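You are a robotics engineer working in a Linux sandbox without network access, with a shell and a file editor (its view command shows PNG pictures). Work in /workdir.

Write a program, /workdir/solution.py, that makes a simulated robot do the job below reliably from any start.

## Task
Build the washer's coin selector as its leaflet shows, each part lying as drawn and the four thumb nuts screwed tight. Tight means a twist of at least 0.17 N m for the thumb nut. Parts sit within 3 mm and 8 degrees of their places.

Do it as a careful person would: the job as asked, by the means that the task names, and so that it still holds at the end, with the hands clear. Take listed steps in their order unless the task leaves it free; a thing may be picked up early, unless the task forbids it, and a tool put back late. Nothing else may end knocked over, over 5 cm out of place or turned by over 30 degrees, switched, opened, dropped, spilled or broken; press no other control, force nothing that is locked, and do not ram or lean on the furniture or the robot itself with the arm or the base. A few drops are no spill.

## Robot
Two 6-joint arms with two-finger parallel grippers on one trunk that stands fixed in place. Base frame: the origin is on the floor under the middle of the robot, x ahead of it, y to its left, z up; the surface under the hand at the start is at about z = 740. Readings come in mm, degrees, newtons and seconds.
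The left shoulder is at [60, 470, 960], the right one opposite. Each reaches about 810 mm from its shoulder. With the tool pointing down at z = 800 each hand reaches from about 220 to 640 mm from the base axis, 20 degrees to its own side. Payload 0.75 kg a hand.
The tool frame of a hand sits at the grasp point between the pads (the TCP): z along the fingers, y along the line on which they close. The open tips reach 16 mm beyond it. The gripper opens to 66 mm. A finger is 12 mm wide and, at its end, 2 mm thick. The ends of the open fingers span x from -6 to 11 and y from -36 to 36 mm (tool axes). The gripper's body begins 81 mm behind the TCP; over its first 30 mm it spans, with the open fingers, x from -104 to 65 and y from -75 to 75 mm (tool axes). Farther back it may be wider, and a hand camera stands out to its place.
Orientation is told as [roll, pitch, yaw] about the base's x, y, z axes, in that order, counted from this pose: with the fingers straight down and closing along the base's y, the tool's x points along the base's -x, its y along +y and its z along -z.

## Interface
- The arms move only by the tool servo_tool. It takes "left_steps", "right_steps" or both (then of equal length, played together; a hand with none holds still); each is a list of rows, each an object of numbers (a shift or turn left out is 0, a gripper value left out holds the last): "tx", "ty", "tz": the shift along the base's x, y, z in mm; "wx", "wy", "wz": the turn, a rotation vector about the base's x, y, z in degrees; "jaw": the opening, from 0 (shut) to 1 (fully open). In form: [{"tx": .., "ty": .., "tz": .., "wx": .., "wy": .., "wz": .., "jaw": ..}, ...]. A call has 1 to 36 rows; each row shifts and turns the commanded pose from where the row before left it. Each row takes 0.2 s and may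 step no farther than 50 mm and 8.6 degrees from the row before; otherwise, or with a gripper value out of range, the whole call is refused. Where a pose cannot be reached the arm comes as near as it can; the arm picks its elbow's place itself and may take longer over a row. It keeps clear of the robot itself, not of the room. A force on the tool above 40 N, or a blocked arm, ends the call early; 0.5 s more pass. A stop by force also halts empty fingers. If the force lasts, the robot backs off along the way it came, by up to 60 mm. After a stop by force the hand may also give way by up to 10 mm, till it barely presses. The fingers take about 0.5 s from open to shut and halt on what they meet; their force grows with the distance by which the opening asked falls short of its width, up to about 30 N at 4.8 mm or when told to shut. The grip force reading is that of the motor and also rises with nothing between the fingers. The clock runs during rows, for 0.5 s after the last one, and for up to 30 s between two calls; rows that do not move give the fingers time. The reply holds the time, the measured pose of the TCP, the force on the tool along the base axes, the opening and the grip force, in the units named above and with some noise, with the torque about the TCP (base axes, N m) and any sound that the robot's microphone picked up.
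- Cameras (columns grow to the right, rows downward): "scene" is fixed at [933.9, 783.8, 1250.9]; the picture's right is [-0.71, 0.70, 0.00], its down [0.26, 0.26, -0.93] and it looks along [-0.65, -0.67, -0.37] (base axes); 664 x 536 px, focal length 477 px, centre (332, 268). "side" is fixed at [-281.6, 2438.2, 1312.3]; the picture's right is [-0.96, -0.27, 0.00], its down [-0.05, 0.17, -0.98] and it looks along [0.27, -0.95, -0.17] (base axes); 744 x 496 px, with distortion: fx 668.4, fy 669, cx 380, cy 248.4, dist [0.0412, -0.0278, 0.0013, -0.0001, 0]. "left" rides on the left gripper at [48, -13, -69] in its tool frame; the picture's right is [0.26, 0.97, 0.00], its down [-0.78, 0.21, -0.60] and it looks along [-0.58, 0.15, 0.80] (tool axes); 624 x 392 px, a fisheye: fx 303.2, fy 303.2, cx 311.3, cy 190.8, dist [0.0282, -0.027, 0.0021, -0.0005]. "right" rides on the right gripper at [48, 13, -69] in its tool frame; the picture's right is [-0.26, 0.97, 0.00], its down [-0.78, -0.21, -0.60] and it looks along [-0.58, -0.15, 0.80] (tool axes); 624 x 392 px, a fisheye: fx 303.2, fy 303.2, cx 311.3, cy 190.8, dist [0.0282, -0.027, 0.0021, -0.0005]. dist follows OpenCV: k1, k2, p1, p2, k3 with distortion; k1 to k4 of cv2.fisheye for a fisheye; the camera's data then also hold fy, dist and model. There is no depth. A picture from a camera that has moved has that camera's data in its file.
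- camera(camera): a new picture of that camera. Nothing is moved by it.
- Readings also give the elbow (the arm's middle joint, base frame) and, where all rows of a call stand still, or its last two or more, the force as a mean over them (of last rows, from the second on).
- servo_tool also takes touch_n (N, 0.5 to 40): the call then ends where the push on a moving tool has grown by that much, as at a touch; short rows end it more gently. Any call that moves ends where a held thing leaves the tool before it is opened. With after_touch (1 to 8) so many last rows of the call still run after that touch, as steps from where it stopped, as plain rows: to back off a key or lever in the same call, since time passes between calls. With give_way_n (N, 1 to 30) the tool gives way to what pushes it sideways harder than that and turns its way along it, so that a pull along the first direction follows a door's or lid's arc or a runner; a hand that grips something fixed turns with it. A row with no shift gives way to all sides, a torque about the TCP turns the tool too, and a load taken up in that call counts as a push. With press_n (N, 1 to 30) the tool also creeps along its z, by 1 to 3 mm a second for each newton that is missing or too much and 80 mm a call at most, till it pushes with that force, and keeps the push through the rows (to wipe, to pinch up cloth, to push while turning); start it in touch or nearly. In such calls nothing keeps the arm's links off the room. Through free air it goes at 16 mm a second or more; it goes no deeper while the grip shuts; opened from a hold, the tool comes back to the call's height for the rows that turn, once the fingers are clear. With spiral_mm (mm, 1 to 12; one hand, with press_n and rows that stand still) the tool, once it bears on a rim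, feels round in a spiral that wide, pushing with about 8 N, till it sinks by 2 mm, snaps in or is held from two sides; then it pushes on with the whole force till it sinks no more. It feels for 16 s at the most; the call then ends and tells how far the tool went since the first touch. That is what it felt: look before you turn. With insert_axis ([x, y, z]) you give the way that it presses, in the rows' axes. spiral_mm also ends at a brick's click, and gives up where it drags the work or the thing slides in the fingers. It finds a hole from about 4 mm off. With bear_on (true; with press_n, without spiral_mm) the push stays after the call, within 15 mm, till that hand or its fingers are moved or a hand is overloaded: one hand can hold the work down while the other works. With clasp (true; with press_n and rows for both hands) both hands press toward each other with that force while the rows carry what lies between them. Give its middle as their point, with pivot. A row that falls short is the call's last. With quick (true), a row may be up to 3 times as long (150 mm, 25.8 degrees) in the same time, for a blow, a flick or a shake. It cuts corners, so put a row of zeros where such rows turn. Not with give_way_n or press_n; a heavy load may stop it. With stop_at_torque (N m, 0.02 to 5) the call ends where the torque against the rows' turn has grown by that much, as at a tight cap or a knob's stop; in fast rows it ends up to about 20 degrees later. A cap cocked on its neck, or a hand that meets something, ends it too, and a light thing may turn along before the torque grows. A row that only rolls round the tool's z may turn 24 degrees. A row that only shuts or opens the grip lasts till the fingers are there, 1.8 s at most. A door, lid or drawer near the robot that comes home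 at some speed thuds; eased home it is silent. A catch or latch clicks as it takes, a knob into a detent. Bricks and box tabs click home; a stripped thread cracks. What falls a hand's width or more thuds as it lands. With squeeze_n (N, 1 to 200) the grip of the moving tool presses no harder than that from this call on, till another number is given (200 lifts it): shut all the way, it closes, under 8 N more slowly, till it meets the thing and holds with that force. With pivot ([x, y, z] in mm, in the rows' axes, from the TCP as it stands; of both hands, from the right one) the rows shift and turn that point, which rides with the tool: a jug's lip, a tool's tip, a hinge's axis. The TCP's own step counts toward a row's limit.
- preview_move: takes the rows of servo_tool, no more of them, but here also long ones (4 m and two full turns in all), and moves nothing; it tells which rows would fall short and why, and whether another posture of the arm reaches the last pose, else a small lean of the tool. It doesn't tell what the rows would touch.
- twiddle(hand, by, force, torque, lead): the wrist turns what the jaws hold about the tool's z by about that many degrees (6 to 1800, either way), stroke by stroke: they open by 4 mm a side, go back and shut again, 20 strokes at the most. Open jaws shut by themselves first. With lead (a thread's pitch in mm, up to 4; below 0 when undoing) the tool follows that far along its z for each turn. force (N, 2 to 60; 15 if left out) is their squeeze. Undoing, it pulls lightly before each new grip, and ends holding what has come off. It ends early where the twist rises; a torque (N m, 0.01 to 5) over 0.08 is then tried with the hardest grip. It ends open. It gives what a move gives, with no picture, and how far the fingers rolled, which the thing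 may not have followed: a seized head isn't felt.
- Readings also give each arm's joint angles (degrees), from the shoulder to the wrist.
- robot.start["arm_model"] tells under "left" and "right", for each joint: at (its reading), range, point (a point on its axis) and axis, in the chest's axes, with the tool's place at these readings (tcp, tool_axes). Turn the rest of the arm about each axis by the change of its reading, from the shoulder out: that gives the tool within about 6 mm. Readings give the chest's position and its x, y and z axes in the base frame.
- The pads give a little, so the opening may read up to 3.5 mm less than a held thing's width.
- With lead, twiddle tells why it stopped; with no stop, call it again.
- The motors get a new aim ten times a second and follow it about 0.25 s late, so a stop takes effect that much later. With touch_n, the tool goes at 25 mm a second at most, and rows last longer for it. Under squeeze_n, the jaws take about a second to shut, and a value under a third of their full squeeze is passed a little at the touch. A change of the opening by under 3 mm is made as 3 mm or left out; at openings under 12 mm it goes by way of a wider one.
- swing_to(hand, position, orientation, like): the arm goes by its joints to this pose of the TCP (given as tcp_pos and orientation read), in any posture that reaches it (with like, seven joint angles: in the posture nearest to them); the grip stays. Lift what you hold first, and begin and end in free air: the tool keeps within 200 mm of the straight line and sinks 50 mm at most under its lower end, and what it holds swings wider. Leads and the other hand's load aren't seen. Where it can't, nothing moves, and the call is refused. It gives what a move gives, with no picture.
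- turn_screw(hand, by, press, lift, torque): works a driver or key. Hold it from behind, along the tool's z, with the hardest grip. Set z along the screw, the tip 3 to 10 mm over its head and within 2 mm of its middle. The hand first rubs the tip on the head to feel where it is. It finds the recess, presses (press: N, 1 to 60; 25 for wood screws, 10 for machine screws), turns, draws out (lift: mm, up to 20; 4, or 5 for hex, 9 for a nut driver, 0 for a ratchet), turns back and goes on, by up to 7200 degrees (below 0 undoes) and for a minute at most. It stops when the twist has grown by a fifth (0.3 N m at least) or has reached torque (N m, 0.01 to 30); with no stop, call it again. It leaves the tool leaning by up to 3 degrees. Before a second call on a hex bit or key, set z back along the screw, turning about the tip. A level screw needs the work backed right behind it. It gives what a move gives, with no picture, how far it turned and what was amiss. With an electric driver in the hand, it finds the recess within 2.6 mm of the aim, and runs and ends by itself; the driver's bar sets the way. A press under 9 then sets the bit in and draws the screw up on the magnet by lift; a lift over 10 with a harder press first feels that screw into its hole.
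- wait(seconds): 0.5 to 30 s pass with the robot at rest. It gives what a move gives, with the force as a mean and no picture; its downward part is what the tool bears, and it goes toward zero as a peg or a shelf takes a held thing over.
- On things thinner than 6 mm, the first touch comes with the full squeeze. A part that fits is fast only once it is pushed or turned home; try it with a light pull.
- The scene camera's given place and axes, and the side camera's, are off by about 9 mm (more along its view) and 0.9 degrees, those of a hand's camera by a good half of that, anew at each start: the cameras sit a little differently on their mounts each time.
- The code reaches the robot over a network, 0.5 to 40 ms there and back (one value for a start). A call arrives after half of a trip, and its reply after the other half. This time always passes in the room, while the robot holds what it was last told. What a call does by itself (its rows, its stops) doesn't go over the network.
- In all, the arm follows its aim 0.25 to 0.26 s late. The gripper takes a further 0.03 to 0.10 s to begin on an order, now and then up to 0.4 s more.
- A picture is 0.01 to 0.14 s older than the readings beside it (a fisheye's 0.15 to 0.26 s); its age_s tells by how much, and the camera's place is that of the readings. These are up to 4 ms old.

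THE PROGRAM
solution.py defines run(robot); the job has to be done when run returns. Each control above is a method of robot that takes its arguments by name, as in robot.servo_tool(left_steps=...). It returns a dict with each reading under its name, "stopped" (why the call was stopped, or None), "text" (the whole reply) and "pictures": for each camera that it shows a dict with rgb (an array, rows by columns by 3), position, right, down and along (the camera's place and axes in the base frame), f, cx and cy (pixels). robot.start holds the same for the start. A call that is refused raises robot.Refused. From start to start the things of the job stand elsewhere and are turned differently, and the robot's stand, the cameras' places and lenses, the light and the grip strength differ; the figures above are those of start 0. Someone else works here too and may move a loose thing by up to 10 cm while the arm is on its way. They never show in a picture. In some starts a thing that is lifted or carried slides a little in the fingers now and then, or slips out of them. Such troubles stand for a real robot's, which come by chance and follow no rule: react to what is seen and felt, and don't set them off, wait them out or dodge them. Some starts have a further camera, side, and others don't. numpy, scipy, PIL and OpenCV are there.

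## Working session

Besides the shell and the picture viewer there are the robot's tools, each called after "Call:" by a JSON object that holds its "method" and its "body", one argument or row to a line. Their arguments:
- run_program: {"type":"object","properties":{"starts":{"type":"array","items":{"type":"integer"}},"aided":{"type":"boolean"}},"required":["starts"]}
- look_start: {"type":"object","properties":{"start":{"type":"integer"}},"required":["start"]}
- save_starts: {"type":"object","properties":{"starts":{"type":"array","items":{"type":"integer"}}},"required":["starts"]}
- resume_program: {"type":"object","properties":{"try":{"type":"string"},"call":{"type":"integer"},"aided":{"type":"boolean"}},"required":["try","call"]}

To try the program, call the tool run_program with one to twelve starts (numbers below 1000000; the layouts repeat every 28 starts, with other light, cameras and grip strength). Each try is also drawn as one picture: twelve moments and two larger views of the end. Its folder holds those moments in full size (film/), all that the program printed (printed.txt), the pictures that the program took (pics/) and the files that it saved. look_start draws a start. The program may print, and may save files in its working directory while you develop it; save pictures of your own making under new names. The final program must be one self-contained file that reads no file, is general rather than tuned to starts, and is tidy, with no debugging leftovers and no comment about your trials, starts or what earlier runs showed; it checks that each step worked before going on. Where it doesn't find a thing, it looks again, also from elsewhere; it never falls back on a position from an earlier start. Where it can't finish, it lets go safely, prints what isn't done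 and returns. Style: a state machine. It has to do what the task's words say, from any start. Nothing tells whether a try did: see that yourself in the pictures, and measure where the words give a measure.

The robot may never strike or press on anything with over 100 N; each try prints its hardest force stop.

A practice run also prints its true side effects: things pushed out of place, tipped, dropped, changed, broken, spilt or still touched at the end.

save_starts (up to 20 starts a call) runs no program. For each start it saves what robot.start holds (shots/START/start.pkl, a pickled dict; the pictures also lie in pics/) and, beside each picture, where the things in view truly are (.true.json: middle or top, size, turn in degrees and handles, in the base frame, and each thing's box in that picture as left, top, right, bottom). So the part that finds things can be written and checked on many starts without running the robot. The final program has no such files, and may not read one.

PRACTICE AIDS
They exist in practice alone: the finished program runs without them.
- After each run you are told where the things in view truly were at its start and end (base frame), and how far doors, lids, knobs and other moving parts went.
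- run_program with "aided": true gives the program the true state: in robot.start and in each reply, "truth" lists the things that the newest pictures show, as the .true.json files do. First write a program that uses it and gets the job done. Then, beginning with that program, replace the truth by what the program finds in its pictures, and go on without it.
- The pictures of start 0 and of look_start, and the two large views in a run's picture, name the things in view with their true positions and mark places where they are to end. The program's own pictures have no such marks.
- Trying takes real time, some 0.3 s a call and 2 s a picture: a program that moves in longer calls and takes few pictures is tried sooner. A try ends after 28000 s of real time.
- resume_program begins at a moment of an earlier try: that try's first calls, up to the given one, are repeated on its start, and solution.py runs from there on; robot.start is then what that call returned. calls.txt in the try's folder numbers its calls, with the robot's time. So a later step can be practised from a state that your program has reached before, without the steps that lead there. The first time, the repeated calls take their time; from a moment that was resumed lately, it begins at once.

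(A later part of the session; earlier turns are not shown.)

```bash
cd /workdir && cat src/c_vision.py src/d_arm.py
```

```text
# ------------------------------------------------------------------------------------------------ pictures

class Picture:
    """A picture of a hand camera. `camera` is its pose; `blockers` lists (shape, pose, margin) that may hide things."""

    BINS = 8

    def __init__(self, data, camera, blockers=()):
        self.data, self.rgb = data, data["rgb"]
        self.camera, self.blockers = camera, list(blockers)
        self.focal = np.array([data["f"], data.get("fy", data["f"])])
        self.centre = np.array([data["cx"], data["cy"]])
        self.dist = np.asarray(data["dist"], float)[:4]
        self.size = np.array(self.rgb.shape[1::-1])
        self.smooth = cv2.GaussianBlur(self.rgb.astype(np.float32), (0, 0), 0.7)
        steps = np.linalg.norm(self.smooth[2::3, ::3] - self.smooth[:-2:3, ::3], axis=2) / 2
        self.faint = max(2.0, 2.5 * float(np.percentile(steps[steps > 0], 35)))
        self._responses = None

    @property
    def eye(self):
        return self.camera[:3, 3]

    def _stretch(self, theta):
        t, k = theta * theta, self.dist
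        return 1 + t * (k[0] + t * (k[1] + t * (k[2] + t * k[3])))

    def project(self, points):
        c = (points - self.eye) @ self.camera[:3, :3]
        r = np.maximum(np.hypot(c[..., 0], c[..., 1]), 1e-9)
        theta = np.minimum(np.arctan2(r, c[..., 2]), 1.5)
        return self.centre + self.focal * c[..., :2] * (theta * self._stretch(theta) / r)[..., None]

    def rays(self, pixels):
        xy = (np.asarray(pixels, float) - self.centre) / self.focal
        r = np.maximum(np.linalg.norm(xy, axis=-1, keepdims=True), 1e-9)
        theta = r
        for _ in range(6):
            theta = r / self._stretch(theta)
        return np.concatenate([xy * np.sin(theta) / r, np.cos(theta)], -1) @ self.camera[:3, :3].T

    def onto(self, pixels, z):
        """Where the pixels' rays meet the level plane at height z."""
        way = self.rays(pixels)
        return self.eye + way * (z - self.eye[2]) / np.minimum(way[..., 2:], -0.02)

    def inside(self, pixels, border=4):
        lit = np.linalg.norm(pixels - self.centre, axis=-1) < 0.52 * self.size[0] - border
        return lit & (pixels >= border).all(-1) & (pixels < self.size - 1 - border).all(-1)

    def shows(self, points, pixels=None):
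        seen = self.inside(self.project(points) if pixels is None else pixels)
        for shape, T, margin in self.blockers:
            if seen.any():
                back = inverse(T)
                seen[seen] = ~shape.hides(carry(back, self.eye), carry(back, points[seen]), margin)
        return seen

    def colours(self, pixels):
        grid = np.asarray(pixels, np.float32).reshape(-1, np.shape(pixels)[-2], 2)
        found = cv2.remap(self.smooth, grid, None, cv2.INTER_LINEAR, borderMode=cv2.BORDER_REPLICATE)
        return found.reshape(np.shape(pixels)[:-1] + (3,))

    def responses(self):
        """For each of BINS directions, how clearly an edge runs across that direction within a pixel or so."""
        if self._responses is None:
            image = cv2.GaussianBlur(self.smooth, (0, 0), 0.7)
            gx, gy = (cv2.Sobel(image, cv2.CV_32F, dx, 1 - dx, scale=0.125) for dx in (1, 0))
            xx, yy, xy = (gx * gx).sum(2), (gy * gy).sum(2), (gx * gy).sum(2)
            power = np.sqrt((xx - yy) ** 2 + 4 * xy ** 2) + 1e-6
            strength = power / (power + self.faint ** 2)
            crest = strength * np.sqrt(power / cv2.dilate(power, np.ones((5, 5))))
            maps = []
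            for k in range(self.BINS):
                double = 2 * np.pi * k / self.BINS
                along = np.maximum(((xx - yy) * np.cos(double) + 2 * xy * np.sin(double)) / power, 0)
                maps.append(cv2.dilate(np.uint8(255 * crest * along * along), np.ones((3, 3))))
            self._responses = np.array(maps)
        return self._responses

    def trace(self, shape, T):
        """The visible edge samples of a shape: points, pixels, normals (outward on silhouettes), silhouette flags."""
        points, outward, visible = shape.outline(carry(inverse(T), self.eye))
        points = carry(T, points[visible])
        pixels = self.project(points)
        seen = self.shows(points, pixels)
        points, pixels, outward = points[seen], pixels[seen], outward[visible][seen] @ T[:3, :3].T
        along = self.project(points + 0.2 * shape.edges[visible, 3:6][seen] @ T[:3, :3].T) - pixels
        normals = unit(along[:, ::-1] * [-1, 1])
        flip = ((self.project(points + 0.2 * outward) - pixels) * normals).sum(1) < 0
        normals[flip] *= -1
        return points, pixels, normals, outward.any(1)

    def nearest_edges(self, pixels, normals, span):
        """Along each normal, the offset of the likeliest edge within span pixels, and how clear it is (0 to 1)."""
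        s = np.arange(-span - 1, span + 1.01, 0.5)
        grid = pixels[:, None] + s[None, :, None] * normals[:, None]
        side = normals[:, None, ::-1] * [-1.2, 1.2]
        before, middle, after = (self.colours(grid + k * side) for k in (-1, 0, 1))
        profile = (before + middle + after) / 3
        slope = np.linalg.norm(profile[:, 2:] - profile[:, :-2], axis=2)
        lengthwise = np.linalg.norm(after - before, axis=2)[:, 2:-2] / 2.4
        peak, s = slope[:, 1:-1], s[2:-2]
        clear = peak ** 2 / (peak ** 2 + self.faint ** 2 + 4 * lengthwise ** 2)
        clear *= (peak >= slope[:, :-2]) & (peak > slope[:, 2:])
        worth = clear * np.sqrt(peak / (peak.max(1, keepdims=True) + 1e-6)) * np.exp(-2 * (s / span) ** 2)
        i, j = np.arange(len(pixels)), worth.argmax(1)
        a, b, c = slope[i, j], slope[i, j + 1], slope[i, j + 2]
        return s[j] + np.clip(0.25 * (a - c) / np.minimum(a - 2 * b + c, -1e-6), -0.3, 0.3), clear[i, j]

    def best_shift(self, shape, T, span):
        """Slides the shape's edges over the picture by up to span pixels. Returns the best score and pose."""
        _, pixels, normals, _ = self.trace(shape, T)
        if len(pixels) < 12:
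            return 0.0, T
        every = max(1, len(pixels) // 90)
        bins = np.round(np.arctan2(normals[:, 1], normals[:, 0]) * self.BINS / np.pi).astype(int) % self.BINS
        steps = np.arange(-span, span + 1, 1 if span <= 8 else 2)
        u, v = (np.clip(pixels[::every, k, None].round().astype(int) + steps, 0, self.size[k] - 1) for k in (0, 1))
        scores = self.responses()[bins[::every, None, None], v[:, :, None], u[:, None, :]].mean(0) / 255
        row, column = np.unravel_index(scores.argmax(), scores.shape)
        middle = pixels.mean(0)
        old, new = self.rays([middle, middle + [steps[column], steps[row]]])
        return float(scores[row, column]), shifted(T, (new - old) * np.linalg.norm(T[:3, 3] - self.eye))


class Fit:
    """A fitted pose with its covariance. `score` is the share of its edges that the pictures confirm, and `weakest`
    is that share among the edges of the least confirmed direction."""

    def __init__(self, T, score=0.0, weakest=0.0, count=0, covariance=np.eye(6) * 1e4):
        self.T, self.score, self.weakest, self.count, self.covariance = T, score, weakest, count, covariance


DIRECTIONS = np.array([np.cos(np.arange(6) * np.pi / 6), np.sin(np.arange(6) * np.pi / 6)])


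def fit_pose(shape, pictures, T, weights, spans=(6, 4, 3, 2), expected=None):
    """Draws the shape's edges onto those of the pictures, held by a prior of the given weights about `expected`."""
    expected = T if expected is None else expected
    prior = weights.T @ weights
    result = Fit(T)
    for span in spans:
        seen = []
        for picture in pictures:
            points, pixels, normals, silhouette = picture.trace(shape, T)
            if len(points) >= 6:
                offsets, clear = picture.nearest_edges(pixels, normals, span)
                slopes = np.stack([((picture.project(points + 0.05 * e) - pixels) * normals).sum(1) / 0.05
                                   for e in np.eye(3)], 1)
                J = np.c_[np.radians(np.cross(points - T[:3, 3], slopes)), slopes]
                seen.append((J, offsets, clear, np.where(silhouette, 1.0, 0.5), normals))
        if not seen:
            return Fit(T)
        J, offsets, clear, worth, normals = (np.concatenate(column) for column in zip(*seen))
        noise = 0.4 * np.sqrt(max(1.0, len(J) / 40))
        off_prior, step = step_between(expected, T), np.zeros(6)
        for scale in (span / 2, span / 3, span / 4):
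            w = worth * clear / (1 + ((offsets - J @ step) / max(scale, 0.6)) ** 2) / noise ** 2
            information = J.T @ (J * w[:, None]) + prior
            step = np.linalg.solve(information, J.T @ (w * offsets) - prior @ off_prior)
        T = nudged(T, step)
        agree = clear * np.exp(-0.5 * ((offsets - J @ step) / 0.9) ** 2)
        shares = worth[:, None] * (normals @ DIRECTIONS) ** 6
        result = Fit(T, float(agree @ worth / worth.sum()), float((agree @ shares / (shares.sum(0) + 0.5)).min()), len(J),
                     np.linalg.inv(information))
    return result




# ------------------------------------------------------------------------------------------------ the arms

UPPER_ARM, FOREARM, HAND = 305.94, 300.0, 199.7
HAND_TO_TOOL = np.array([[0, 0, 1], [0, 1, 0], [-1, 0, 0]], float)


def hinge(axis, radians):
    c, s = np.cos(radians), np.sin(radians)
    i, j = (axis + 1) % 3, (axis + 2) % 3
    R = np.zeros(np.shape(radians) + (3, 3))
    R[..., axis, axis], R[..., i, i], R[..., j, j], R[..., j, i], R[..., i, j] = 1, c, c, s, -s
    return R


def forward(shoulder, joints):
    """The tool's pose and the step that it makes per degree of each joint.

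    The joints are: the arm's heading, the upper arm's dip below level, the elbow's bend, and the wrist's roll,
    pitch and second roll."""
    R, point, axes, points = np.eye(3), np.array(shoulder, float), [], []
    for axis, turn, length in zip((2, 1, 1, 0, 1, 0), np.radians(joints), (0, UPPER_ARM, FOREARM, 0, HAND, 0)):
        axes.append(R[:, axis])
        points.append(point)
        R = R @ hinge(axis, turn)
        point = point + length * R[:, 0]
    axes = np.array(axes)
    return pose(R @ HAND_TO_TOOL, point), np.c_[axes, np.radians(np.cross(axes, point - np.array(points)))].T


def backward(shoulder, T):
    """The joints for one pose or a stack of poses. Out of reach, the elbow's bend is zero."""
    wrist = T[..., :3, 3] - HAND * T[..., :3, 2] - shoulder
    x, y, z = np.moveaxis(wrist, -1, 0)
    bend = np.arccos(np.clip((x * x + y * y + z * z - UPPER_ARM ** 2 - FOREARM ** 2) / (2 * UPPER_ARM * FOREARM), -1, 1))
    dip = -np.arctan2(z, np.hypot(x, y)) - np.arctan2(FOREARM * np.sin(bend), UPPER_ARM + FOREARM * np.cos(bend))
    swing = np.arctan2(y, x)
    N = hinge(1, -dip - bend) @ hinge(2, -swing) @ T[..., :3, :3] @ HAND_TO_TOOL.T
    return np.degrees(np.stack([swing, dip, bend, np.arctan2(N[..., 1, 0], -N[..., 2, 0]),
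                                np.arccos(np.clip(N[..., 0, 0], -1, 1)), np.arctan2(N[..., 0, 1], N[..., 0, 2])], -1))


def reading_pose(reply, side):
    turn = Rotation.from_euler("xyz", reply[side + "_orientation"], degrees=True).as_matrix()
    return pose(turn @ TOOL_DOWN, reply[side + "_tcp_pos"])


def camera_pose(data):
    return pose(Rotation.from_matrix(np.array([data["right"], data["down"], data["along"]]).T).as_matrix(), data["position"])


def usual_lead(joints, ways):
    """By how much the command leads joints that last ran the given ways (1, -1, or 0 for neither)."""
    reach = (UPPER_ARM * np.cos(np.radians(joints[1])) + FOREARM * np.cos(np.radians(joints[1] + joints[2]))) / 540
    return np.array([0, -1.15 * reach, -0.38, 0, 0, 0]) + ways * np.array([0.15, 0.83 * reach, 0.2, 0.12, 0.12, 0.12])


class Slipped(Exception):
    """The part has left the fingers."""


class Hindered(Exception):
    """A move that should have been free was stopped."""


class HandPicture(Picture):
    """A picture together with the posture in which the arm took it. `others` are its blockers beside the fingers."""

    def __init__(self, arm, data, joints, opening, others=()):
        self.arm, self.joints, self.opening, self.tool = arm, joints, opening, arm.pose_at(joints)
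        super().__init__(data, self.tool @ arm.mount, [(fingers(round(opening)), self.tool, 1.0), *others])

    def anew(self, others=()):
        """The same picture, placed by the arm's latest calibration."""
        return HandPicture(self.arm, self.data, self.joints, self.opening, others)


class Arm:
    """One arm with its gripper and camera. Poses are those of the true fingers, as far as they are calibrated.

    The joints sag, and stick until their command leads them far enough. So the command is kept track of, and exact
    moves end with each joint running the same way every time, which makes its lead repeat."""

    ROWS = 36
    SETTLING_TIME = 0.5
    ROW_KEYS = ("wx", "wy", "wz", "tx", "ty", "tz")
    DEAD_BAND = np.array([0.3, 1.8, 1.1, 0.2, 0.6, 0.2])
    NEWTON_METRES_PER_DEGREE = 2.7

    def __init__(self, robot, side):
        self.robot, self.side = robot, side
        self.sign = 1 if side == "left" else -1
        self.shoulder = np.array([60.0, 470.0 * self.sign, 960.0])
        self.offsets, self.flange = np.zeros(6), np.eye(4)
        self.given_mount = inverse(reading_pose(robot.start, side)) @ camera_pose(robot.start["pictures"][side])
        self.mount = self.given_mount
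        self.command, self.ways, self.trim = None, np.zeros(6), None
        self.load = None
        self.take_in(robot.start)

    def take_in(self, reply):
        self.reply = reply
        self.joints = backward(self.shoulder, reading_pose(reply, self.side))
        self.opening = float(reply[self.side + "_grip_width"])
        if self.load and self.opening < self.load.grip.width - 5:
            self.command = None
            raise Slipped

    def pose_at(self, joints):
        return forward(self.shoulder, joints + self.offsets)[0] @ self.flange

    def joints_for(self, T):
        return backward(self.shoulder, T @ inverse(self.flange)) - self.offsets

    @property
    def tool(self):
        return self.pose_at(self.joints)

    def miss(self, T):
        """How far the fingertips are from their place, with an error in height counting less."""
        step = lever(18 * self.tool[:3, 2]) @ step_between(self.tool, T)
        return float(np.linalg.norm(step * [0.2, 0.2, 0.4, 1, 1, 0.35]))

    def look(self, blockers=()):
        time.sleep(self.SETTLING_TIME)
        data = self.robot.camera(camera=self.side)["pictures"][self.side]
        self.joints = backward(self.shoulder, camera_pose(data) @ inverse(self.given_mount))
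        return HandPicture(self, data, self.joints, self.opening, blockers)

    def swing(self, aim):
        """Sets the command to these joint values, which must be near the present ones."""
        T, self.command = forward(self.shoulder, aim)[0], None
        angles = Rotation.from_matrix(T[:3, :3] @ TOOL_DOWN).as_euler("xyz", degrees=True)
        try:
            self.take_in(self.robot.swing_to(hand=self.side, position=T[:3, 3].tolist(), orientation=angles.tolist(),
                                             like=list(self.reply[self.side + "_joint angles"])))
        except self.robot.Refused as refusal:
            raise Hindered(str(refusal)) from None
        self.command = T

    def relax(self):
        """Sets the command to where it just holds the arm up."""
        self.ways = np.zeros(6)
        self.swing(self.joints + usual_lead(self.joints, self.ways))

    def rows_through(self, aims, step_mm=49.0):
        """The rows that take the command through these joint values."""
        if self.command is None:
            self.relax()
        rows, last = [], self.command
        for aim in aims:
            T = forward(self.shoulder, aim)[0]
            step = step_between(last, T)
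            only_rolls = np.linalg.norm(np.r_[np.cross(step[:3], T[:3, 2]), step[3:]]) < 0.01
            count = int(max(np.linalg.norm(step[:3]) / (23.5 if only_rolls else 8.5), np.linalg.norm(step[3:]) / step_mm)) + 1
            rows += [dict(zip(self.ROW_KEYS, (step / count).tolist())) for _ in range(count)]
            last = T
        return rows

    def play(self, rows, **options):
        """Plays rows, in as many calls as they need. Returns why they were stopped, or None."""
        command, self.command = self.command, None
        for first in range(0, len(rows), self.ROWS):
            self.take_in(self.robot.servo_tool(**{self.side + "_steps": rows[first:first + self.ROWS]}, **options))
            if self.reply["stopped"]:
                return self.reply["stopped"]
        if command is not None and "press_n" not in options:
            for row in rows:
                command = nudged(command, np.array([row.get(key, 0.0) for key in self.ROW_KEYS]))
            self.command = command
        return None

    def line(self, T, step_mm=15.0, start=None):
        """The joint path of a straight move to T."""
        start = self.tool if start is None else start
        step = step_between(start, T)
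        count = int(max(np.linalg.norm(step[:3]) / 8, np.linalg.norm(step[3:]) / step_mm)) + 1
        return [self.joints_for(nudged(start, step * (k + 1) / count)) for k in range(count)]

    def aloft(self, T):
        """T, raised if need be until the gripper and its load pass over all that lies on the mat."""
        points = np.r_[GRIPPER_CORNERS, self.load.corners] if self.load else GRIPPER_CORNERS
        return shifted(T, EZ * max(0.0, CLEAR_HEIGHT - carry(T, points)[:, 2].min()))

    def route(self, stops):
        """The joint path that rises, goes by the joints from stop to stop, and comes straight down on the last."""
        start, end = self.tool, stops[-1]
        stops = [self.aloft(T) for T in (start, *stops)]
        path = self.line(stops[0], 20.0) if stops[0][2, 3] > start[2, 3] + 1 else []
        for A, B in zip(stops, stops[1:]):
            a, b = self.joints_for(A), self.joints_for(B)
            span = np.abs(b - a)
            count = int(max(span[:3].max() / 4.2, span[3:].max() / 7.5, np.linalg.norm(B[:3, 3] - A[:3, 3]) / 40)) + 1
            path += [self.joints_for(self.aloft(self.pose_at(a + (b - a) * (k + 1) / count))) for k in range(count)]
        return path + (self.line(end, 15.0, stops[-1]) if stops[-1][2, 3] > end[2, 3] + 1 else [])

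    def follow(self, path, opening=None, at_end=False):
        """Moves through free air along a joint path, and changes the opening on the way or at the end."""
        aims, last, ways = [], self.joints, self.ways
        for joints in path:
            moves = np.abs(joints - last) > 0.05
            ways, last = np.where(moves, np.sign(joints - last), ways), np.where(moves, joints, last)
            aims.append(joints + usual_lead(joints, ways))
        rows = self.rows_through(aims) + [{}]
        if opening is not None:
            rows[-at_end]["jaw"] = opening / FULL_OPENING
        self.ways = ways
        if self.play(rows):
            raise Hindered(self.reply["stopped"])

    def travel(self, *stops, opening=None):
        self.trim = None
        self.follow(self.route(stops), opening)

    def rise(self, mm):
        self.follow(self.line(shifted(self.tool, mm * EZ), 8.0))

    def come_down(self, T, blockers=()):
        """Comes down on T from a little above and takes a picture there. The miss trims the next command."""
        goal = self.joints_for(T)
        fall = goal - self.joints_for(shifted(T, 5 * EZ))
        self.ways = np.where(np.abs(fall) > 0.05, np.sign(fall), 1)
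        trim, gain = (np.zeros(6), 0.9) if self.trim is None else (self.trim, 0.6)
        aim = goal + usual_lead(goal, self.ways) + trim
        self.swing(aim - self.ways * (np.maximum(np.abs(fall), 0.25) + self.DEAD_BAND))
        self.swing(aim)
        picture = self.look(blockers)
        self.trim = np.clip(trim + gain * (goal - self.joints), -0.9, 0.9)
        note("  down", (lever(18 * T[:3, 2]) @ step_between(T, self.tool)), "trim", self.trim)  #D
        return picture

    def lower(self, T, push=0.0):
        """Goes on down to T after come_down, and then pushes for a moment with so many newtons."""
        goal = self.joints_for(T)
        aim = goal + (usual_lead(goal, self.ways) + self.trim) * [0, 1, 1, 1, 1, 1]
        torques = -push * np.degrees(forward(self.shoulder, goal)[1][5]) / 1000
        pushing = aim + torques / self.NEWTON_METRES_PER_DEGREE
        return self.play(self.rows_through([aim, pushing, pushing, aim] if push else [aim, aim], 2.5))

    def set_opening(self, opening, **options):
        return self.play([{"jaw": float(np.clip(opening / FULL_OPENING, 0, 1))}], **options)

    def shut(self, squeeze=200.0):
        """Shuts the fingers until they press."""
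        for _ in range(3):
            self.set_opening(0, squeeze_n=squeeze)
            if self.reply[self.side + "_finger_force"] > min(0.6 * squeeze, 12):
                break
```

```bash
cd /workdir && cat src/e_calibration.py src/f_world.py
```

```text
# ------------------------------------------------------------------------------------------------ calibration

def find_mount(arm, pictures):
    """Finds where the camera sits against the open fingers, from the mean of pictures with various backgrounds."""
    opening = pictures[0].opening
    mean = Picture({**pictures[0].data, "rgb": np.mean([p.rgb for p in pictures], axis=0)}, arm.given_mount)
    shape = finger_edges(opening)
    points, pixels, normals, _ = mean.trace(shape, np.eye(4))
    cores = mean.project(np.array([3, opening / 2 + 3, -5]) * np.c_[np.ones(len(points)), np.sign(points[:, 1]), np.ones(len(points))])
    outward = 4 * normals * np.sign(((pixels - cores) * normals).sum(1, keepdims=True))
    steps = np.arange(-19.5, 20, 1.5)
    offsets = np.stack(np.meshgrid(steps[3:-3], steps[3:-3], steps), -1).reshape(-1, 3)
    tried = mean.project(points[None, ::2] + offsets[:, None])
    outer, inner = (np.log(mean.colours(tried + k * outward[::2]).max(-1) + 25) for k in (1, -1))
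    best = offsets[np.clip(outer - inner, -0.7, 0.7).mean(1).argmax()]
    fit = fit_pose(shape, [mean], pose(t=best), stiffness(0.35, 6), (8, 6, 4, 3, 2), np.eye(4))
    note("mount", arm.side, step_between(np.eye(4), fit.T), fit.score)  #D
    if fit.score > 0.7:
        arm.mount = inverse(fit.T) @ arm.given_mount
    return fit.score > 0.7


def level_grid(frame, us, vs):
    """Points of a frame's level plane, with rows along its first axis and columns along its second."""
    return carry(frame, np.stack(np.meshgrid(us, vs, [0], indexing="ij"), -1)[:, :, 0])


def top_view(picture, points):
    """The colours at a grid of points, and where the picture shows them."""
    pixels = picture.project(points)
    seen = picture.shows(points.reshape(-1, 3), pixels.reshape(-1, 2))
    return picture.colours(pixels), seen.reshape(points.shape[:2])


def greenness(rgb):
    return (rgb[..., 1] - rgb[..., 0]) / (rgb[..., 1] + rgb[..., 0] + 20)


def guess_plate(picture):
    """The pose of the grey, plate-sized patch in the green mat, with a score from 0 to 1."""
    steps = np.arange(-80, 81) * 4.0
    points = level_grid(pose(t=picture.onto(picture.centre + [0, -70], PLATE_TOP)), steps, steps)
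    rgb, seen = top_view(picture, points)
    green = np.clip((greenness(rgb) - 0.02) / 0.06, 0, 1) * seen
    grey = np.clip(3.5 - 10 * np.ptp(rgb, axis=2) / (rgb.max(2) + 20), 0, 1) * (1 - green) * seen
    best = (0.0, np.eye(4))
    grid = level_grid(np.eye(4), steps[45:-45], steps[45:-45])
    for turn in range(-110, -69, 5):
        outside = (np.abs(grid @ spin(turn * EZ))[..., :2] - [97, 67]).max(-1)
        inner, outer = (((outside > low) & (outside < low + 18)).astype(np.float32) for low in (-20, 2))
        shares = [cv2.filter2D(layer.astype(np.float32), -1, ring / ring.sum(), borderType=cv2.BORDER_CONSTANT)
                  for layer, ring in ((grey - green, inner), (green, outer))]
        score = np.minimum(*shares) + 0.5 * (shares[0] + shares[1])
        if score.max() / 2 > best[0]:
            best = (score.max() / 2, pose(spin(turn * EZ), points[np.unravel_index(score.argmax(), score.shape)]))
    return best


def search_plate(picture, guess, spread, tries):
    """Fits the plate from a rough guess, then from poses scattered round the best so far by `spread` mm."""
    random = np.random.default_rng(0)
    best = Fit(guess)
    for attempt in range(tries):
        scatter = random.normal(size=6) * spread * [0.3, 0.3, 0.3, 0.5, 0.5, 0.8] * (attempt > 0)
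        start = picture.best_shift(PLATE, nudged(best.T if attempt % 2 else guess, scatter), int(2 * spread))[1]
        fit = fit_pose(PLATE, [picture], start, stiffness(3, 10), (12, 8, 6, 4, 3, 2))
        best = fit if fit.score > best.score else best
        if best.score > 0.5 and attempt >= 2:
            break
    return best


class Calibration:
    """Learns the plate's pose, and how the true joints and fingers of both arms differ from their readings, from
    sightings of the plate."""

    ARM_SPREAD = [2.0] * 6 + [0.3] * 3 + [1.2] * 3
    NOISE = np.diag([0.08] * 3 + [0.25] * 3) ** 2

    def __init__(self, arms):
        self.arms, self.sightings, self.plate = arms, [], None
        self.counts = {arm.side: 0 for arm in arms}
        self.state, self.prior_state = np.zeros((2, 6 + 12 * len(arms)))
        self.information = self.prior = np.diag(np.array([0.05, 0.05, 20, 100, 100, 1.0] + self.ARM_SPREAD * len(arms)) ** -2)

    def loosen(self):
        """Allows for the plate having been pushed since it was last seen."""
        covariance = np.linalg.inv(self.information)
        covariance[2:5, 2:5] += np.diag([5.0, 20.0, 20.0]) ** 2
        self.sightings, self.prior_state, self.prior = [], self.state.copy(), np.linalg.inv(covariance)

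    def add(self, picture, fit):
        if self.plate is None:
            self.plate = self.first_plate = pose(spin(heading(fit.T[:, 0]) * EZ), [*fit.T[:2, 3], PLATE_TOP])
        self.sightings.append((picture.arm, picture.joints, inverse(picture.tool) @ fit.T,
                               np.linalg.inv(fit.covariance + self.NOISE)))
        self.counts[picture.arm.side] += 1
        for _ in range(3):
            self.improve()

    def improve(self):
        information, gradient = self.prior, self.prior @ (self.state - self.prior_state)
        for arm, joints, plate_in_tool, weight in self.sightings:
            flange, slopes = forward(arm.shoulder, joints + arm.offsets)
            seen = flange @ arm.flange @ plate_in_tool
            error = step_between(self.plate, seen)
            J, first = np.zeros((6, len(self.state))), 6 + 12 * self.arms.index(arm)
            J[:, :6] = -np.eye(6)
            J[:, first:first + 12] = lever(seen[:3, 3] - flange[:3, 3]) @ np.c_[slopes, np.kron(np.eye(2), flange[:3, :3])]
            if self.counts[arm.side] > 4 and len(self.sightings) > 1:
                weight = weight / (1 + error @ weight @ error / 30)
            information = information + J.T @ weight @ J
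            gradient = gradient + J.T @ weight @ error
        self.state, self.information = self.state - np.linalg.solve(information, gradient), information
        self.plate = nudged(self.first_plate, self.state[:6])
        for arm, values in zip(self.arms, self.state[6:].reshape(-1, 12)):
            arm.offsets, arm.flange = values[:6], nudged(np.eye(4), values[6:])


# ------------------------------------------------------------------------------------------------ what is where

class Thing:
    """A part at the pose T. `seat` is its pose on the plate once it has been fitted there."""

    def __init__(self, kind, T, score=0.0):
        self.kind, self.T, self.score, self.seat = kind, T, score, None
        self.is_tight = False


class Load:
    """A part in the fingers, at the pose T in the tool's frame. `anchor` is that pose as the grip left it."""

    def __init__(self, thing, grip, T):
        self.thing, self.grip, self.T, self.anchor = thing, grip, T, T

    @property
    def corners(self):
        return carry(self.T, self.thing.kind.shape.corners if self.thing.kind is not COVER else body_cloud(COVER)[::3])


@lru_cache(maxsize=None)
def cloud_of(shape_or_solid):
    """Points all over a shape, for finding how near the gripper comes to it."""
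    solids = getattr(shape_or_solid, "solids", [shape_or_solid])
    rims = [solid.edges[:, :3] for solid in solids]
    return np.vstack(rims + [(rim[::2] + solid.middle) / 2 + (rim[::2] - solid.middle) * EZ / 2 for rim, solid in zip(rims, solids)])


def sheet_cloud(width, depth, z):
    return np.stack(np.meshgrid(np.linspace(-width / 2, width / 2, 25), np.linspace(-depth / 2, depth / 2, 18), [z]), -1).reshape(-1, 3)


PLATE_CLOUD = np.vstack([cloud_of(solid) for solid in PLATE_SOLIDS])
COVER_SHEET = sheet_cloud(194, 134, -7.0)


def body_cloud(kind):
    return np.r_[cloud_of(kind.shape), COVER_SHEET] if kind is COVER else cloud_of(kind.shape)


@lru_cache(maxsize=None)
def mass_centre(kind):
    volumes = [ConvexHull(solid.corners).volume for solid in kind.shape.solids]
    return np.average([solid.corners.mean(0) for solid in kind.shape.solids], axis=0, weights=volumes)


def mass_height(kind, ups):
    """How high the centre of mass lies over a level floor when these directions of the part point up."""
    return (ups @ (mass_centre(kind) - kind.shape.corners).T).max(-1)


def same_rest(kind, a, b):
    if kind.is_round:
        return any(abs((twin[:3, :3] @ a)[2] - b[2]) < 0.3 for twin in kind.twins)
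    return any(angle(twin[:3, :3] @ a, b) < 20 for twin in kind.twins)


@lru_cache(maxsize=None)
def rests_of(kind):
    """The directions in the part that point up when it rests on a level floor, beginning with upright."""
    rests = [EZ]
    if kind in (COVER, ANVIL):
        return rests + [EY] * (kind is ANVIL)
    around = np.array([spin(EZ * turn) @ [0.1, 0, 1] for turn in range(0, 360, 30)])
    faces = -Solid(kind.shape.corners).planes[:, :3]
    for up in unit(faces[np.argsort(mass_height(kind, faces))]):
        stable = (mass_height(kind, unit(around @ aligning(EZ, up).T)) > mass_height(kind, up)).all()
        if stable and not any(same_rest(kind, up, rest) for rest in rests):
            rests.append(up)
    return rests


def attitudes(kind, up, step):
    """The different turns, about `step` degrees apart, of a part that rests with this direction up."""
    if kind.is_round and abs(up[2]) > 0.9:
        return [aligning(up, EZ)]
    twofold = any(angle(twin[:3, :3] @ up, up) < 1 or kind.is_round for twin in kind.twins[1:])
    span = 180 if twofold else 360
    return [spin(EZ * turn) @ aligning(up, EZ) for turn in np.linspace(0, span, round(span / step), endpoint=False)]


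def resting_height(kind, R, floor):
    return floor + (kind.half_height if kind is COVER else -(kind.shape.corners @ R[2]).min())


def nearest_twin(kind, T, like):
    """Among the poses in which the part looks as it does at T, the one that is turned most like `like`."""
    twins = [T @ twin for twin in kind.twins]
    if kind.is_round:
        twins = [pose(aligning(like[:3, 2], twin[:3, 2]) @ like[:3, :3], T[:3, 3]) for twin in twins]
    return min(twins, key=lambda twin: np.linalg.norm(step_between(like, twin)[:3]))


def pinched(kind, grip, T):
    """The part's pose in the tool's frame after the pads have squared and centred it, from the pose T before."""
    across, middle = T[:3, :3] @ grip.across, carry(T, grip.middle)
    by_flank = kind.is_round and abs(grip.across[2]) < 0.5
    R = aligning(T[:3, 2], T[:3, 2] * [1, 0, 1]) if by_flank else aligning(across, EY * np.sign(across[1]))
    return pose(R @ T[:3, :3], R @ (T[:3, 3] - middle) + middle * [1, 0, 1])


def settled(kind, T, floor):
    """The pose into which a part falls that is let go at T just over a level floor."""
    if kind.is_round:
        ups = [EZ, -EZ, unit(T[2, :3] * [1, 1, 0])]
    else:
        ups = [twin[:3, :3] @ up for up in rests_of(kind) for twin in kind.twins]
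    R = aligning(T[:3, :3] @ max(ups, key=lambda up: up @ T[2, :3]), EZ) @ T[:3, :3]
    return pose(R, [*T[:2, 3], resting_height(kind, R, floor)])


class World:
    def __init__(self, calibration):
        self.calibration, self.things = calibration, []
        self.mat, self.leaflet = None, None

    @property
    def plate(self):
        return self.calibration.plate

    def pose_of(self, thing):
        return thing.T if thing.seat is None else self.plate @ thing.seat

    def missing(self, kind):
        return len(kind.seats) - sum(thing.kind is kind for thing in self.things)

    def open_seats(self, kind):
        return [seat for seat in kind.seats if not any(thing.seat is seat for thing in self.things)]

    def loose(self, kind):
        return [thing for thing in self.things if thing.kind is kind and thing.seat is None]

    def explains(self, place):
        """Whether a known part lies at this place."""
        clouds = (carry(self.pose_of(thing), body_cloud(thing.kind)) for thing in self.things)
        return any(np.linalg.norm(cloud[:, :2] - place[:2], axis=1).min() < 10 for cloud in clouds)

    def mat_depth(self, points):
        """How far inside the mat's border the points lie."""
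        return (MAT_HALF - np.abs(carry(inverse(self.mat), points)[..., :2])).min(-1)

    def plate_depth(self, points):
        return (np.array([97, 67]) - np.abs(carry(inverse(self.plate), points)[..., :2])).min(-1)

    def outward(self, point):
        """The level direction in which the mat's nearest border is crossed."""
        uv = carry(inverse(self.mat), point)[:2]
        axis = np.argmin(MAT_HALF - np.abs(uv))
        return self.mat[:3, axis] * np.sign(uv[axis])

    def floor(self, points, margin=0.0):
        return np.where(self.plate_depth(points) > -margin, PLATE_TOP, np.where(self.mat_depth(points) > -margin, MAT, TABLE))

    def walls(self):
        """The tall things behind the mat, as (shape, pose)."""
        return [(BASKET, self.mat)] + ([] if self.leaflet is None else [(LEAFLET, self.leaflet)])

    def wall_gap(self, points):
        return min(shape.distance(carry(inverse(T), points)).min() for shape, T in self.walls())

    def cloud(self, without=None):
        """Points on everything low."""
        parts = [carry(self.plate, PLATE_CLOUD), carry(self.mat, cloud_of(BATTENS))]
        parts += [carry(self.pose_of(thing), body_cloud(thing.kind)) for thing in self.things if thing is not without]
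        return np.vstack(parts)

    def blockers(self, without=None):
        """The mat and the fitted parts, which may hide things, as Picture takes them."""
        fitted = [thing for thing in self.things if thing.seat is not None and thing is not without]
        return [(MAT_SLAB, self.mat, 0.0)] * (self.mat is not None) + [(thing.kind.shape, self.pose_of(thing), 0.6) for thing in fitted]
```

```bash
cd /workdir && cat src/g_plans.py
```

```text
# ------------------------------------------------------------------------------------------------ choosing a hold

PAD = np.array([3.3, 0.0, 13.0])
HOVER = 40.0
NO_WAY = 1e3


def lean_of(tools):
    return np.degrees(np.arccos(np.clip(-tools[..., 2, 2], -1, 1)))


def strain(arm, tools, rises=(0.0, 55.0)):
    """For a stack of tool poses: a cost that grows as the arm nears its limits there or straight above."""
    cost = 0.0
    for rise in rises:
        raised = tools.copy()
        raised[..., 2, 3] += rise
        _, dip, bend, roll, pitch, twist = np.moveaxis(arm.joints_for(raised), -1, 0)
        for margin, comfortable in ((-10.5 - dip, 6), (dip + 135, 10), (bend - 18, 18), (150 - bend, 10), (pitch - 17, 12),
                                    (120 - pitch, 8), (110 - np.abs(roll), 40), (168 - np.abs(twist), 15)):
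            cost = cost + np.where(margin < 0, NO_WAY, 1.5 * np.clip(1 - margin / comfortable, 0, 1) ** 2)
    return cost


def viewpoint(arm, target, distance, turn=0.0, least_lean=-15):
    """The most upright pose that the arm takes with ease in which the target lies `distance` beyond its TCP."""
    facing = spin(EZ * heading(target - arm.shoulder))
    turns = [facing @ spin(-EY * lean) @ spin(EZ * turn) @ TOOL_DOWN for lean in range(least_lean, 66, 5)]
    tools = np.array([pose(R, target - R @ [-12, 0, distance]) for R in turns])
    return tools[np.argmin(strain(arm, tools, [0.0]) + 0.1 * np.arange(len(tools)))]


def way_up(tool):
    """The steepest way along which open fingers leave a part without sweeping sideways."""
    return unit(EZ - tool[:3, 1] * tool[2, 1])


def gripper_points(opening):
    return np.r_[fingers(round(opening)).corners, CAMERA_BODY.corners, GRIPPER_SKIN]


def room(world, tool, opening, cloud):
    """How near the gripper comes to the cloud, the floor or the walls; its body and camera count as wider."""
    hand = fingers(round(opening))
    local = carry(inverse(tool), cloud)
    corners, body = carry(tool, hand.corners), carry(tool, np.r_[CAMERA_BODY.corners, GRIPPER_SKIN])
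    gaps = [(corners[:, 2] - world.floor(corners, 3)).min() + 1, (body[:, 2] - world.floor(body, 25)).min() - 4,
            world.wall_gap(corners), world.wall_gap(body) - 3]
    if len(local):
        gaps += [hand.distance(local).min(), GRIPPER_BODY.distance(local).min() - 3, CAMERA_BODY.distance(local).min() - 3]
    return float(min(gaps))


def crowding(gap):
    return NO_WAY if gap < 0.5 else 6 * max(0.0, 1 - gap / 4) ** 2


class Hold:
    """A grip with the tool's pose in the part's frame."""

    def __init__(self, grip, tool, cost=0.0):
        self.grip, self.tool, self.cost = grip, tool, cost

    def fits(self, kind):
        """Whether the fingers can shut on the grip without meeting the rest of the part first."""
        return fingers(round(self.grip.width + 2)).distance(carry(inverse(self.tool), body_cloud(kind))).min() > 0.4


def holds_of(kind, T):
    """The ways to hold a part that lies at T: each level grip, from both sides, with several leans and depths."""
    holds, up = [], T[2, :3]
    for grip in kind.grips:
        if abs(grip.across @ up) > 0.6:
            continue
        down = unit(grip.across * (grip.across @ up) - up)
        for across in (grip.across, -grip.across):
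            for lean in range(-45, 46, 5):
                z = spin(across * lean) @ down
                R = np.c_[np.cross(across, z), across, z]
                for lift, cost in ((0.0, 0.0), (2.0, 0.4), (4.0, 1.5)):
                    holds.append(Hold(grip, pose(R, grip.middle - lift * down - R @ PAD), cost + grip.cost))
    return holds


def spins_of(kind, T):
    """T, and for a round part the poses that look the same."""
    return [T @ pose(spin(EZ * turn)) for turn in range(0, 360, 15)] if kind.is_round else [T]


def squared(kind, T):
    """T, with a round part that lies on its side turned until its x axis is level."""
    if kind.is_round and abs(T[2, 2]) < 0.75:
        x = unit(np.cross(T[:3, 2], EZ))
        return pose(np.c_[x, np.cross(T[:3, 2], x), T[:3, 2]], T[:3, 3])
    return T


def swung(poses, vectors, pivots):
    """A stack of poses, each turned by its rotation vector about its pivot."""
    R = Rotation.from_rotvec(vectors.reshape(-1, 3), degrees=True).as_matrix().reshape(vectors.shape + (3,))
    result = poses.copy()
    result[..., :3, :3] = R @ poses[..., :3, :3]
    result[..., :3, 3] = np.einsum("...ij,...j->...i", R, poses[..., :3, 3] - pivots) + pivots
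    return result


class Stance:
    """One end of a move: the tool's pose, and the opening with which the fingers come or go."""

    def __init__(self, tool, opening, cost):
        self.tool, self.opening, self.cost = tool, opening, cost


class Site:
    """One end of a move: for each hold, the tool poses that serve there and what they cost."""

    def __init__(self, world, arm, thing, holds, tools, costs, gaps):
        self.world, self.holds, self.gaps = world, holds, gaps
        self.tools = tools.reshape(len(holds), -1, 4, 4)
        self.costs = np.broadcast_to(costs, tools.shape[:-2]).reshape(len(holds), -1).astype(float)
        self.costs[self.tools[..., 2, 2] > -0.5] = NO_WAY
        useful = self.costs < NO_WAY
        self.costs[useful] += strain(arm, self.tools[useful]) + (lean_of(self.tools[useful]) / 22) ** 2
        self.least = self.costs.min(1)
        self.cloud = world.cloud(without=thing)

    def best(self, index, ceiling):
        """The cheapest stance for a hold once the room round the gripper is counted, if it costs under ceiling."""
        found = None
        for variant in np.argsort(self.costs[index])[:12]:
            cost, tool = self.costs[index, variant], self.tools[index, variant]
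            for extra, gap in enumerate(self.gaps):
                if cost + 0.7 * extra >= ceiling:
                    break
                opening = min(self.holds[index].grip.width + gap, FULL_OPENING)
                near = self.cloud[np.abs(self.cloud[:, :2] - tool[:2, 3]).max(1) < (190 if lean_of(tool) > 25 else 70)]
                total = cost + 0.7 * extra + crowding(room(self.world, tool, opening, near))
                if total < ceiling:
                    found, ceiling = Stance(tool, opening, total), total
        return found


def tools_for(holds, poses):
    return np.array(poses)[None] @ np.array([hold.tool for hold in holds])[:, None]


def pick_site(world, arm, thing, holds, T):
    """The tool may come a little askew, since the pads square the part as they shut."""
    tools = tools_for(holds, spins_of(thing.kind, T) if abs(T[2, 2]) >= 0.75 else [T])
    tips = np.array([0] if thing.kind.is_round else [0, -4, 4, -8, 8, -12, 12])
    pads, axes = tools[..., :3, 3] + tools[..., :3, :3] @ PAD, unit(np.cross(tools[..., :3, 1], EZ))
    tools = np.stack([swung(tools, axes * tip, pads) for tip in tips], 2)
    return Site(world, arm, thing, holds, tools, 0.4 * np.abs(tips), (18, 13, 9))


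def seat_site(world, arm, thing, holds, seat):
    kind = thing.kind
    poses = [T for twin in kind.twins for T in spins_of(kind, world.plate @ seat @ twin)]
    return Site(world, arm, thing, holds, tools_for(holds, poses), 0.0, (8, 5))


def floor_site(world, arm, thing, holds, poses, costs):
    """The part may be let go aslant, if that leaves the tool more upright and the part falls into its rest."""
    kind, poses = thing.kind, np.array(poses)
    tools = tools_for(holds, poses)
    axes = unit(np.cross(tools[..., :3, 2], -EZ))
    slants = [0, 12, 24, 31, 38] if lean_of(tools).min() > 0 and kind is not COVER else [0]
    all_tools, all_costs = [], []
    for slant in slants:
        ups = [np.einsum("pji,hpj->hpi", poses[:, :3, :3], EZ * np.cos(a) - np.cross(axes, EZ) * np.sin(a))
               for a in np.radians([slant, slant + 7, slant + 9])]
        heights = [mass_height(kind, up) for up in ups]
        slanted = swung(tools, axes * slant, carry_each(poses, mass_centre(kind)))
        slanted[..., 2, 3] += heights[0] - mass_height(kind, poses[:, 2, :3])
        all_tools.append(slanted)
        all_costs.append(costs + 0.7 * (slant / 12) ** 2 + NO_WAY * (slant > 0) * (heights[2] < heights[1]))
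    return Site(world, arm, thing, holds, np.stack(all_tools, 2), np.stack(all_costs, 2), (8, 5))


def carry_each(poses, point):
    return poses[..., :3, :3] @ point + poses[..., :3, 3]


class Move:
    def __init__(self, arm, hold, pick, place, to_seat):
        self.arm, self.hold, self.pick, self.place, self.to_seat = arm, hold, pick, place, to_seat
        self.cost = hold.cost + pick.cost + place.cost


def cheapest_move(world, arms, thing, place_site, to_seat, ceiling):
    """The cheapest way to take the thing from where it lies to place_site(arm, holds), or None."""
    T = squared(thing.kind, thing.T)
    holds, best = holds_of(thing.kind, T), None
    for arm in arms if holds else []:
        source = pick_site(world, arm, thing, holds, T)
        if source.least.min() >= ceiling:
            continue
        target = place_site(arm, holds)
        least = source.least + target.least + [hold.cost for hold in holds]
        for index in np.argsort(least)[:150]:
            hold = holds[index]
            if least[index] >= ceiling:
                break
            pick = hold.fits(thing.kind) and source.best(index, ceiling - hold.cost - target.least[index])
            place = pick and target.best(index, ceiling - hold.cost - pick.cost)
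            if place:
                best = Move(arm, hold, pick, place, to_seat)
                ceiling = best.cost
    return best


def free_spots(world, arms, thing):
    """Clear places on the mat for setting a part down: two that both arms reach, and two that suit each arm."""
    kind = thing.kind
    points = level_grid(world.mat, np.arange(-420, 421, 10), np.arange(-145, 141, 10)).reshape(-1, 3)
    cloud = world.cloud(without=thing)[:, :2]
    if kind is COVER:
        clear = cKDTree(cloud / [67, 97]).query(points[:, :2] / [67, 97], p=np.inf)[0] * 67 - 60
    else:
        clear = np.minimum(cKDTree(cloud).query(points[:, :2])[0], world.mat_depth(points) + 8) - kind.shape.reach
    cramped = np.where(clear < 12, NO_WAY, 6 * np.clip(1 - clear / 60, 0, 1) ** 2)
    reaches = np.array([np.linalg.norm((points - arm.shoulder)[:, :2], axis=1) for arm in arms])
    spots = []
    for cost in [np.clip(reaches.max(0) - 560, 0, None) / 25, *(np.abs(reaches - 380) / 60)]:
        cost = cost + cramped
        for _ in range(2):
            if cost.min() < NO_WAY:
                spots.append(points[cost.argmin()])
                cost = cost + NO_WAY * (np.linalg.norm(points - spots[-1], axis=1) < 70)
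    return spots


def onward_costs(world, arms, thing, poses, seat):
    """For upright poses of the part on the mat: what it costs to take it from each to its seat."""
    holds, costs = holds_of(thing.kind, poses[0]), np.full(len(poses), 25.0)
    for arm in arms:
        target = seat_site(world, arm, thing, holds, seat)
        least = target.least + [hold.cost for hold in holds]
        for index in np.argsort(least)[:40]:
            place = least[index] < 25 and holds[index].fits(thing.kind) and target.best(index, 25)
            if place:
                tools = tools_for([holds[index]], [T for upright in poses for T in spins_of(thing.kind, upright)])[0]
                picks = (strain(arm, tools) + (lean_of(tools) / 22) ** 2).reshape(len(poses), -1).min(1)
                costs = np.minimum(costs, picks + place.cost + holds[index].cost)
    return costs


def resting_places(world, arms, thing, seat):
    """Poses in which the part may be set down on its way to the seat, and what the rest of the way costs from each."""
    kind, spots = thing.kind, free_spots(world, arms, thing)
    turns = (0, 180) if kind is COVER else range(0, 360, 30)

    def laid(up):
        return [pose(R, [*spot[:2], resting_height(kind, R, MAT)])
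                for spot in spots for R in (spin(EZ * (turn + heading(world.mat[:, 0]))) @ aligning(up, EZ) for turn in turns)]

    if not spots:
        return [], []
    upright = laid(EZ)
    onward = onward_costs(world, arms, thing, upright, seat)
    flips = [twin for twin in kind.twins if twin[2, 2] < 0][:1]
    poses = upright + [T @ flip for flip in flips for T in upright]
    costs = list(onward) * (1 + len(flips))
    if max((twin[:3, :3] @ thing.T[2, :3])[2] for twin in kind.twins) < 0.75:
        lies = squared(kind, thing.T)[2, :3]
        ups = [lies] if kind.is_round and abs(lies[2]) < 0.75 else \
            [EY, -EY] if kind.is_round else [twin[:3, :3] @ up for up in rests_of(kind)[1:] for twin in kind.twins]
        for up in ups:
            if abs(up[2]) < 0.5 and mass_height(kind, up) < 13:
                poses += laid(up)
                costs += [onward.min() + 14] * len(upright)
    return poses, np.array(costs)


def plan_move(world, arms, thing, seat, relay_cost=5.0):
    """The next move of the thing: to its seat, or onto the mat where it then lies better. None if there is no way."""
    direct = None
    if abs(thing.T[2, 2]) > 0.993 and (thing.T[2, 2] > 0 or any(twin[2, 2] < 0 for twin in thing.kind.twins)):
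        direct = cheapest_move(world, arms, thing, lambda arm, holds: seat_site(world, arm, thing, holds, seat), True, 40)
    if direct and direct.cost < relay_cost + 2:
        return direct
    poses, costs = resting_places(world, arms, thing, seat)
    if not poses:
        return direct
    return cheapest_move(world, arms, thing, lambda arm, holds: floor_site(world, arm, thing, holds, poses, costs + relay_cost),
                         False, direct.cost if direct else 120) or direct


def pairings(world, arms, kind):
    """Pairs of a loose part and an open seat, beginning with those that share out the parts best."""
    things, seats = world.loose(kind), world.open_seats(kind)

    def stretch(arm, T):
        return max(0.0, np.linalg.norm((T[:3, 3] - arm.shoulder)[:2]) - 500) ** 2

    costs = np.array([[min(stretch(arm, thing.T) + stretch(arm, world.plate @ seat) for arm in arms) for seat in seats]
                      for thing in things]).reshape(len(things), len(seats))
    best = list(zip(*linear_sum_assignment(costs)))
    return [(things[i], seats[j]) for i, j in sorted(np.ndindex(costs.shape), key=lambda pair: (pair not in best, costs[pair]))]
```

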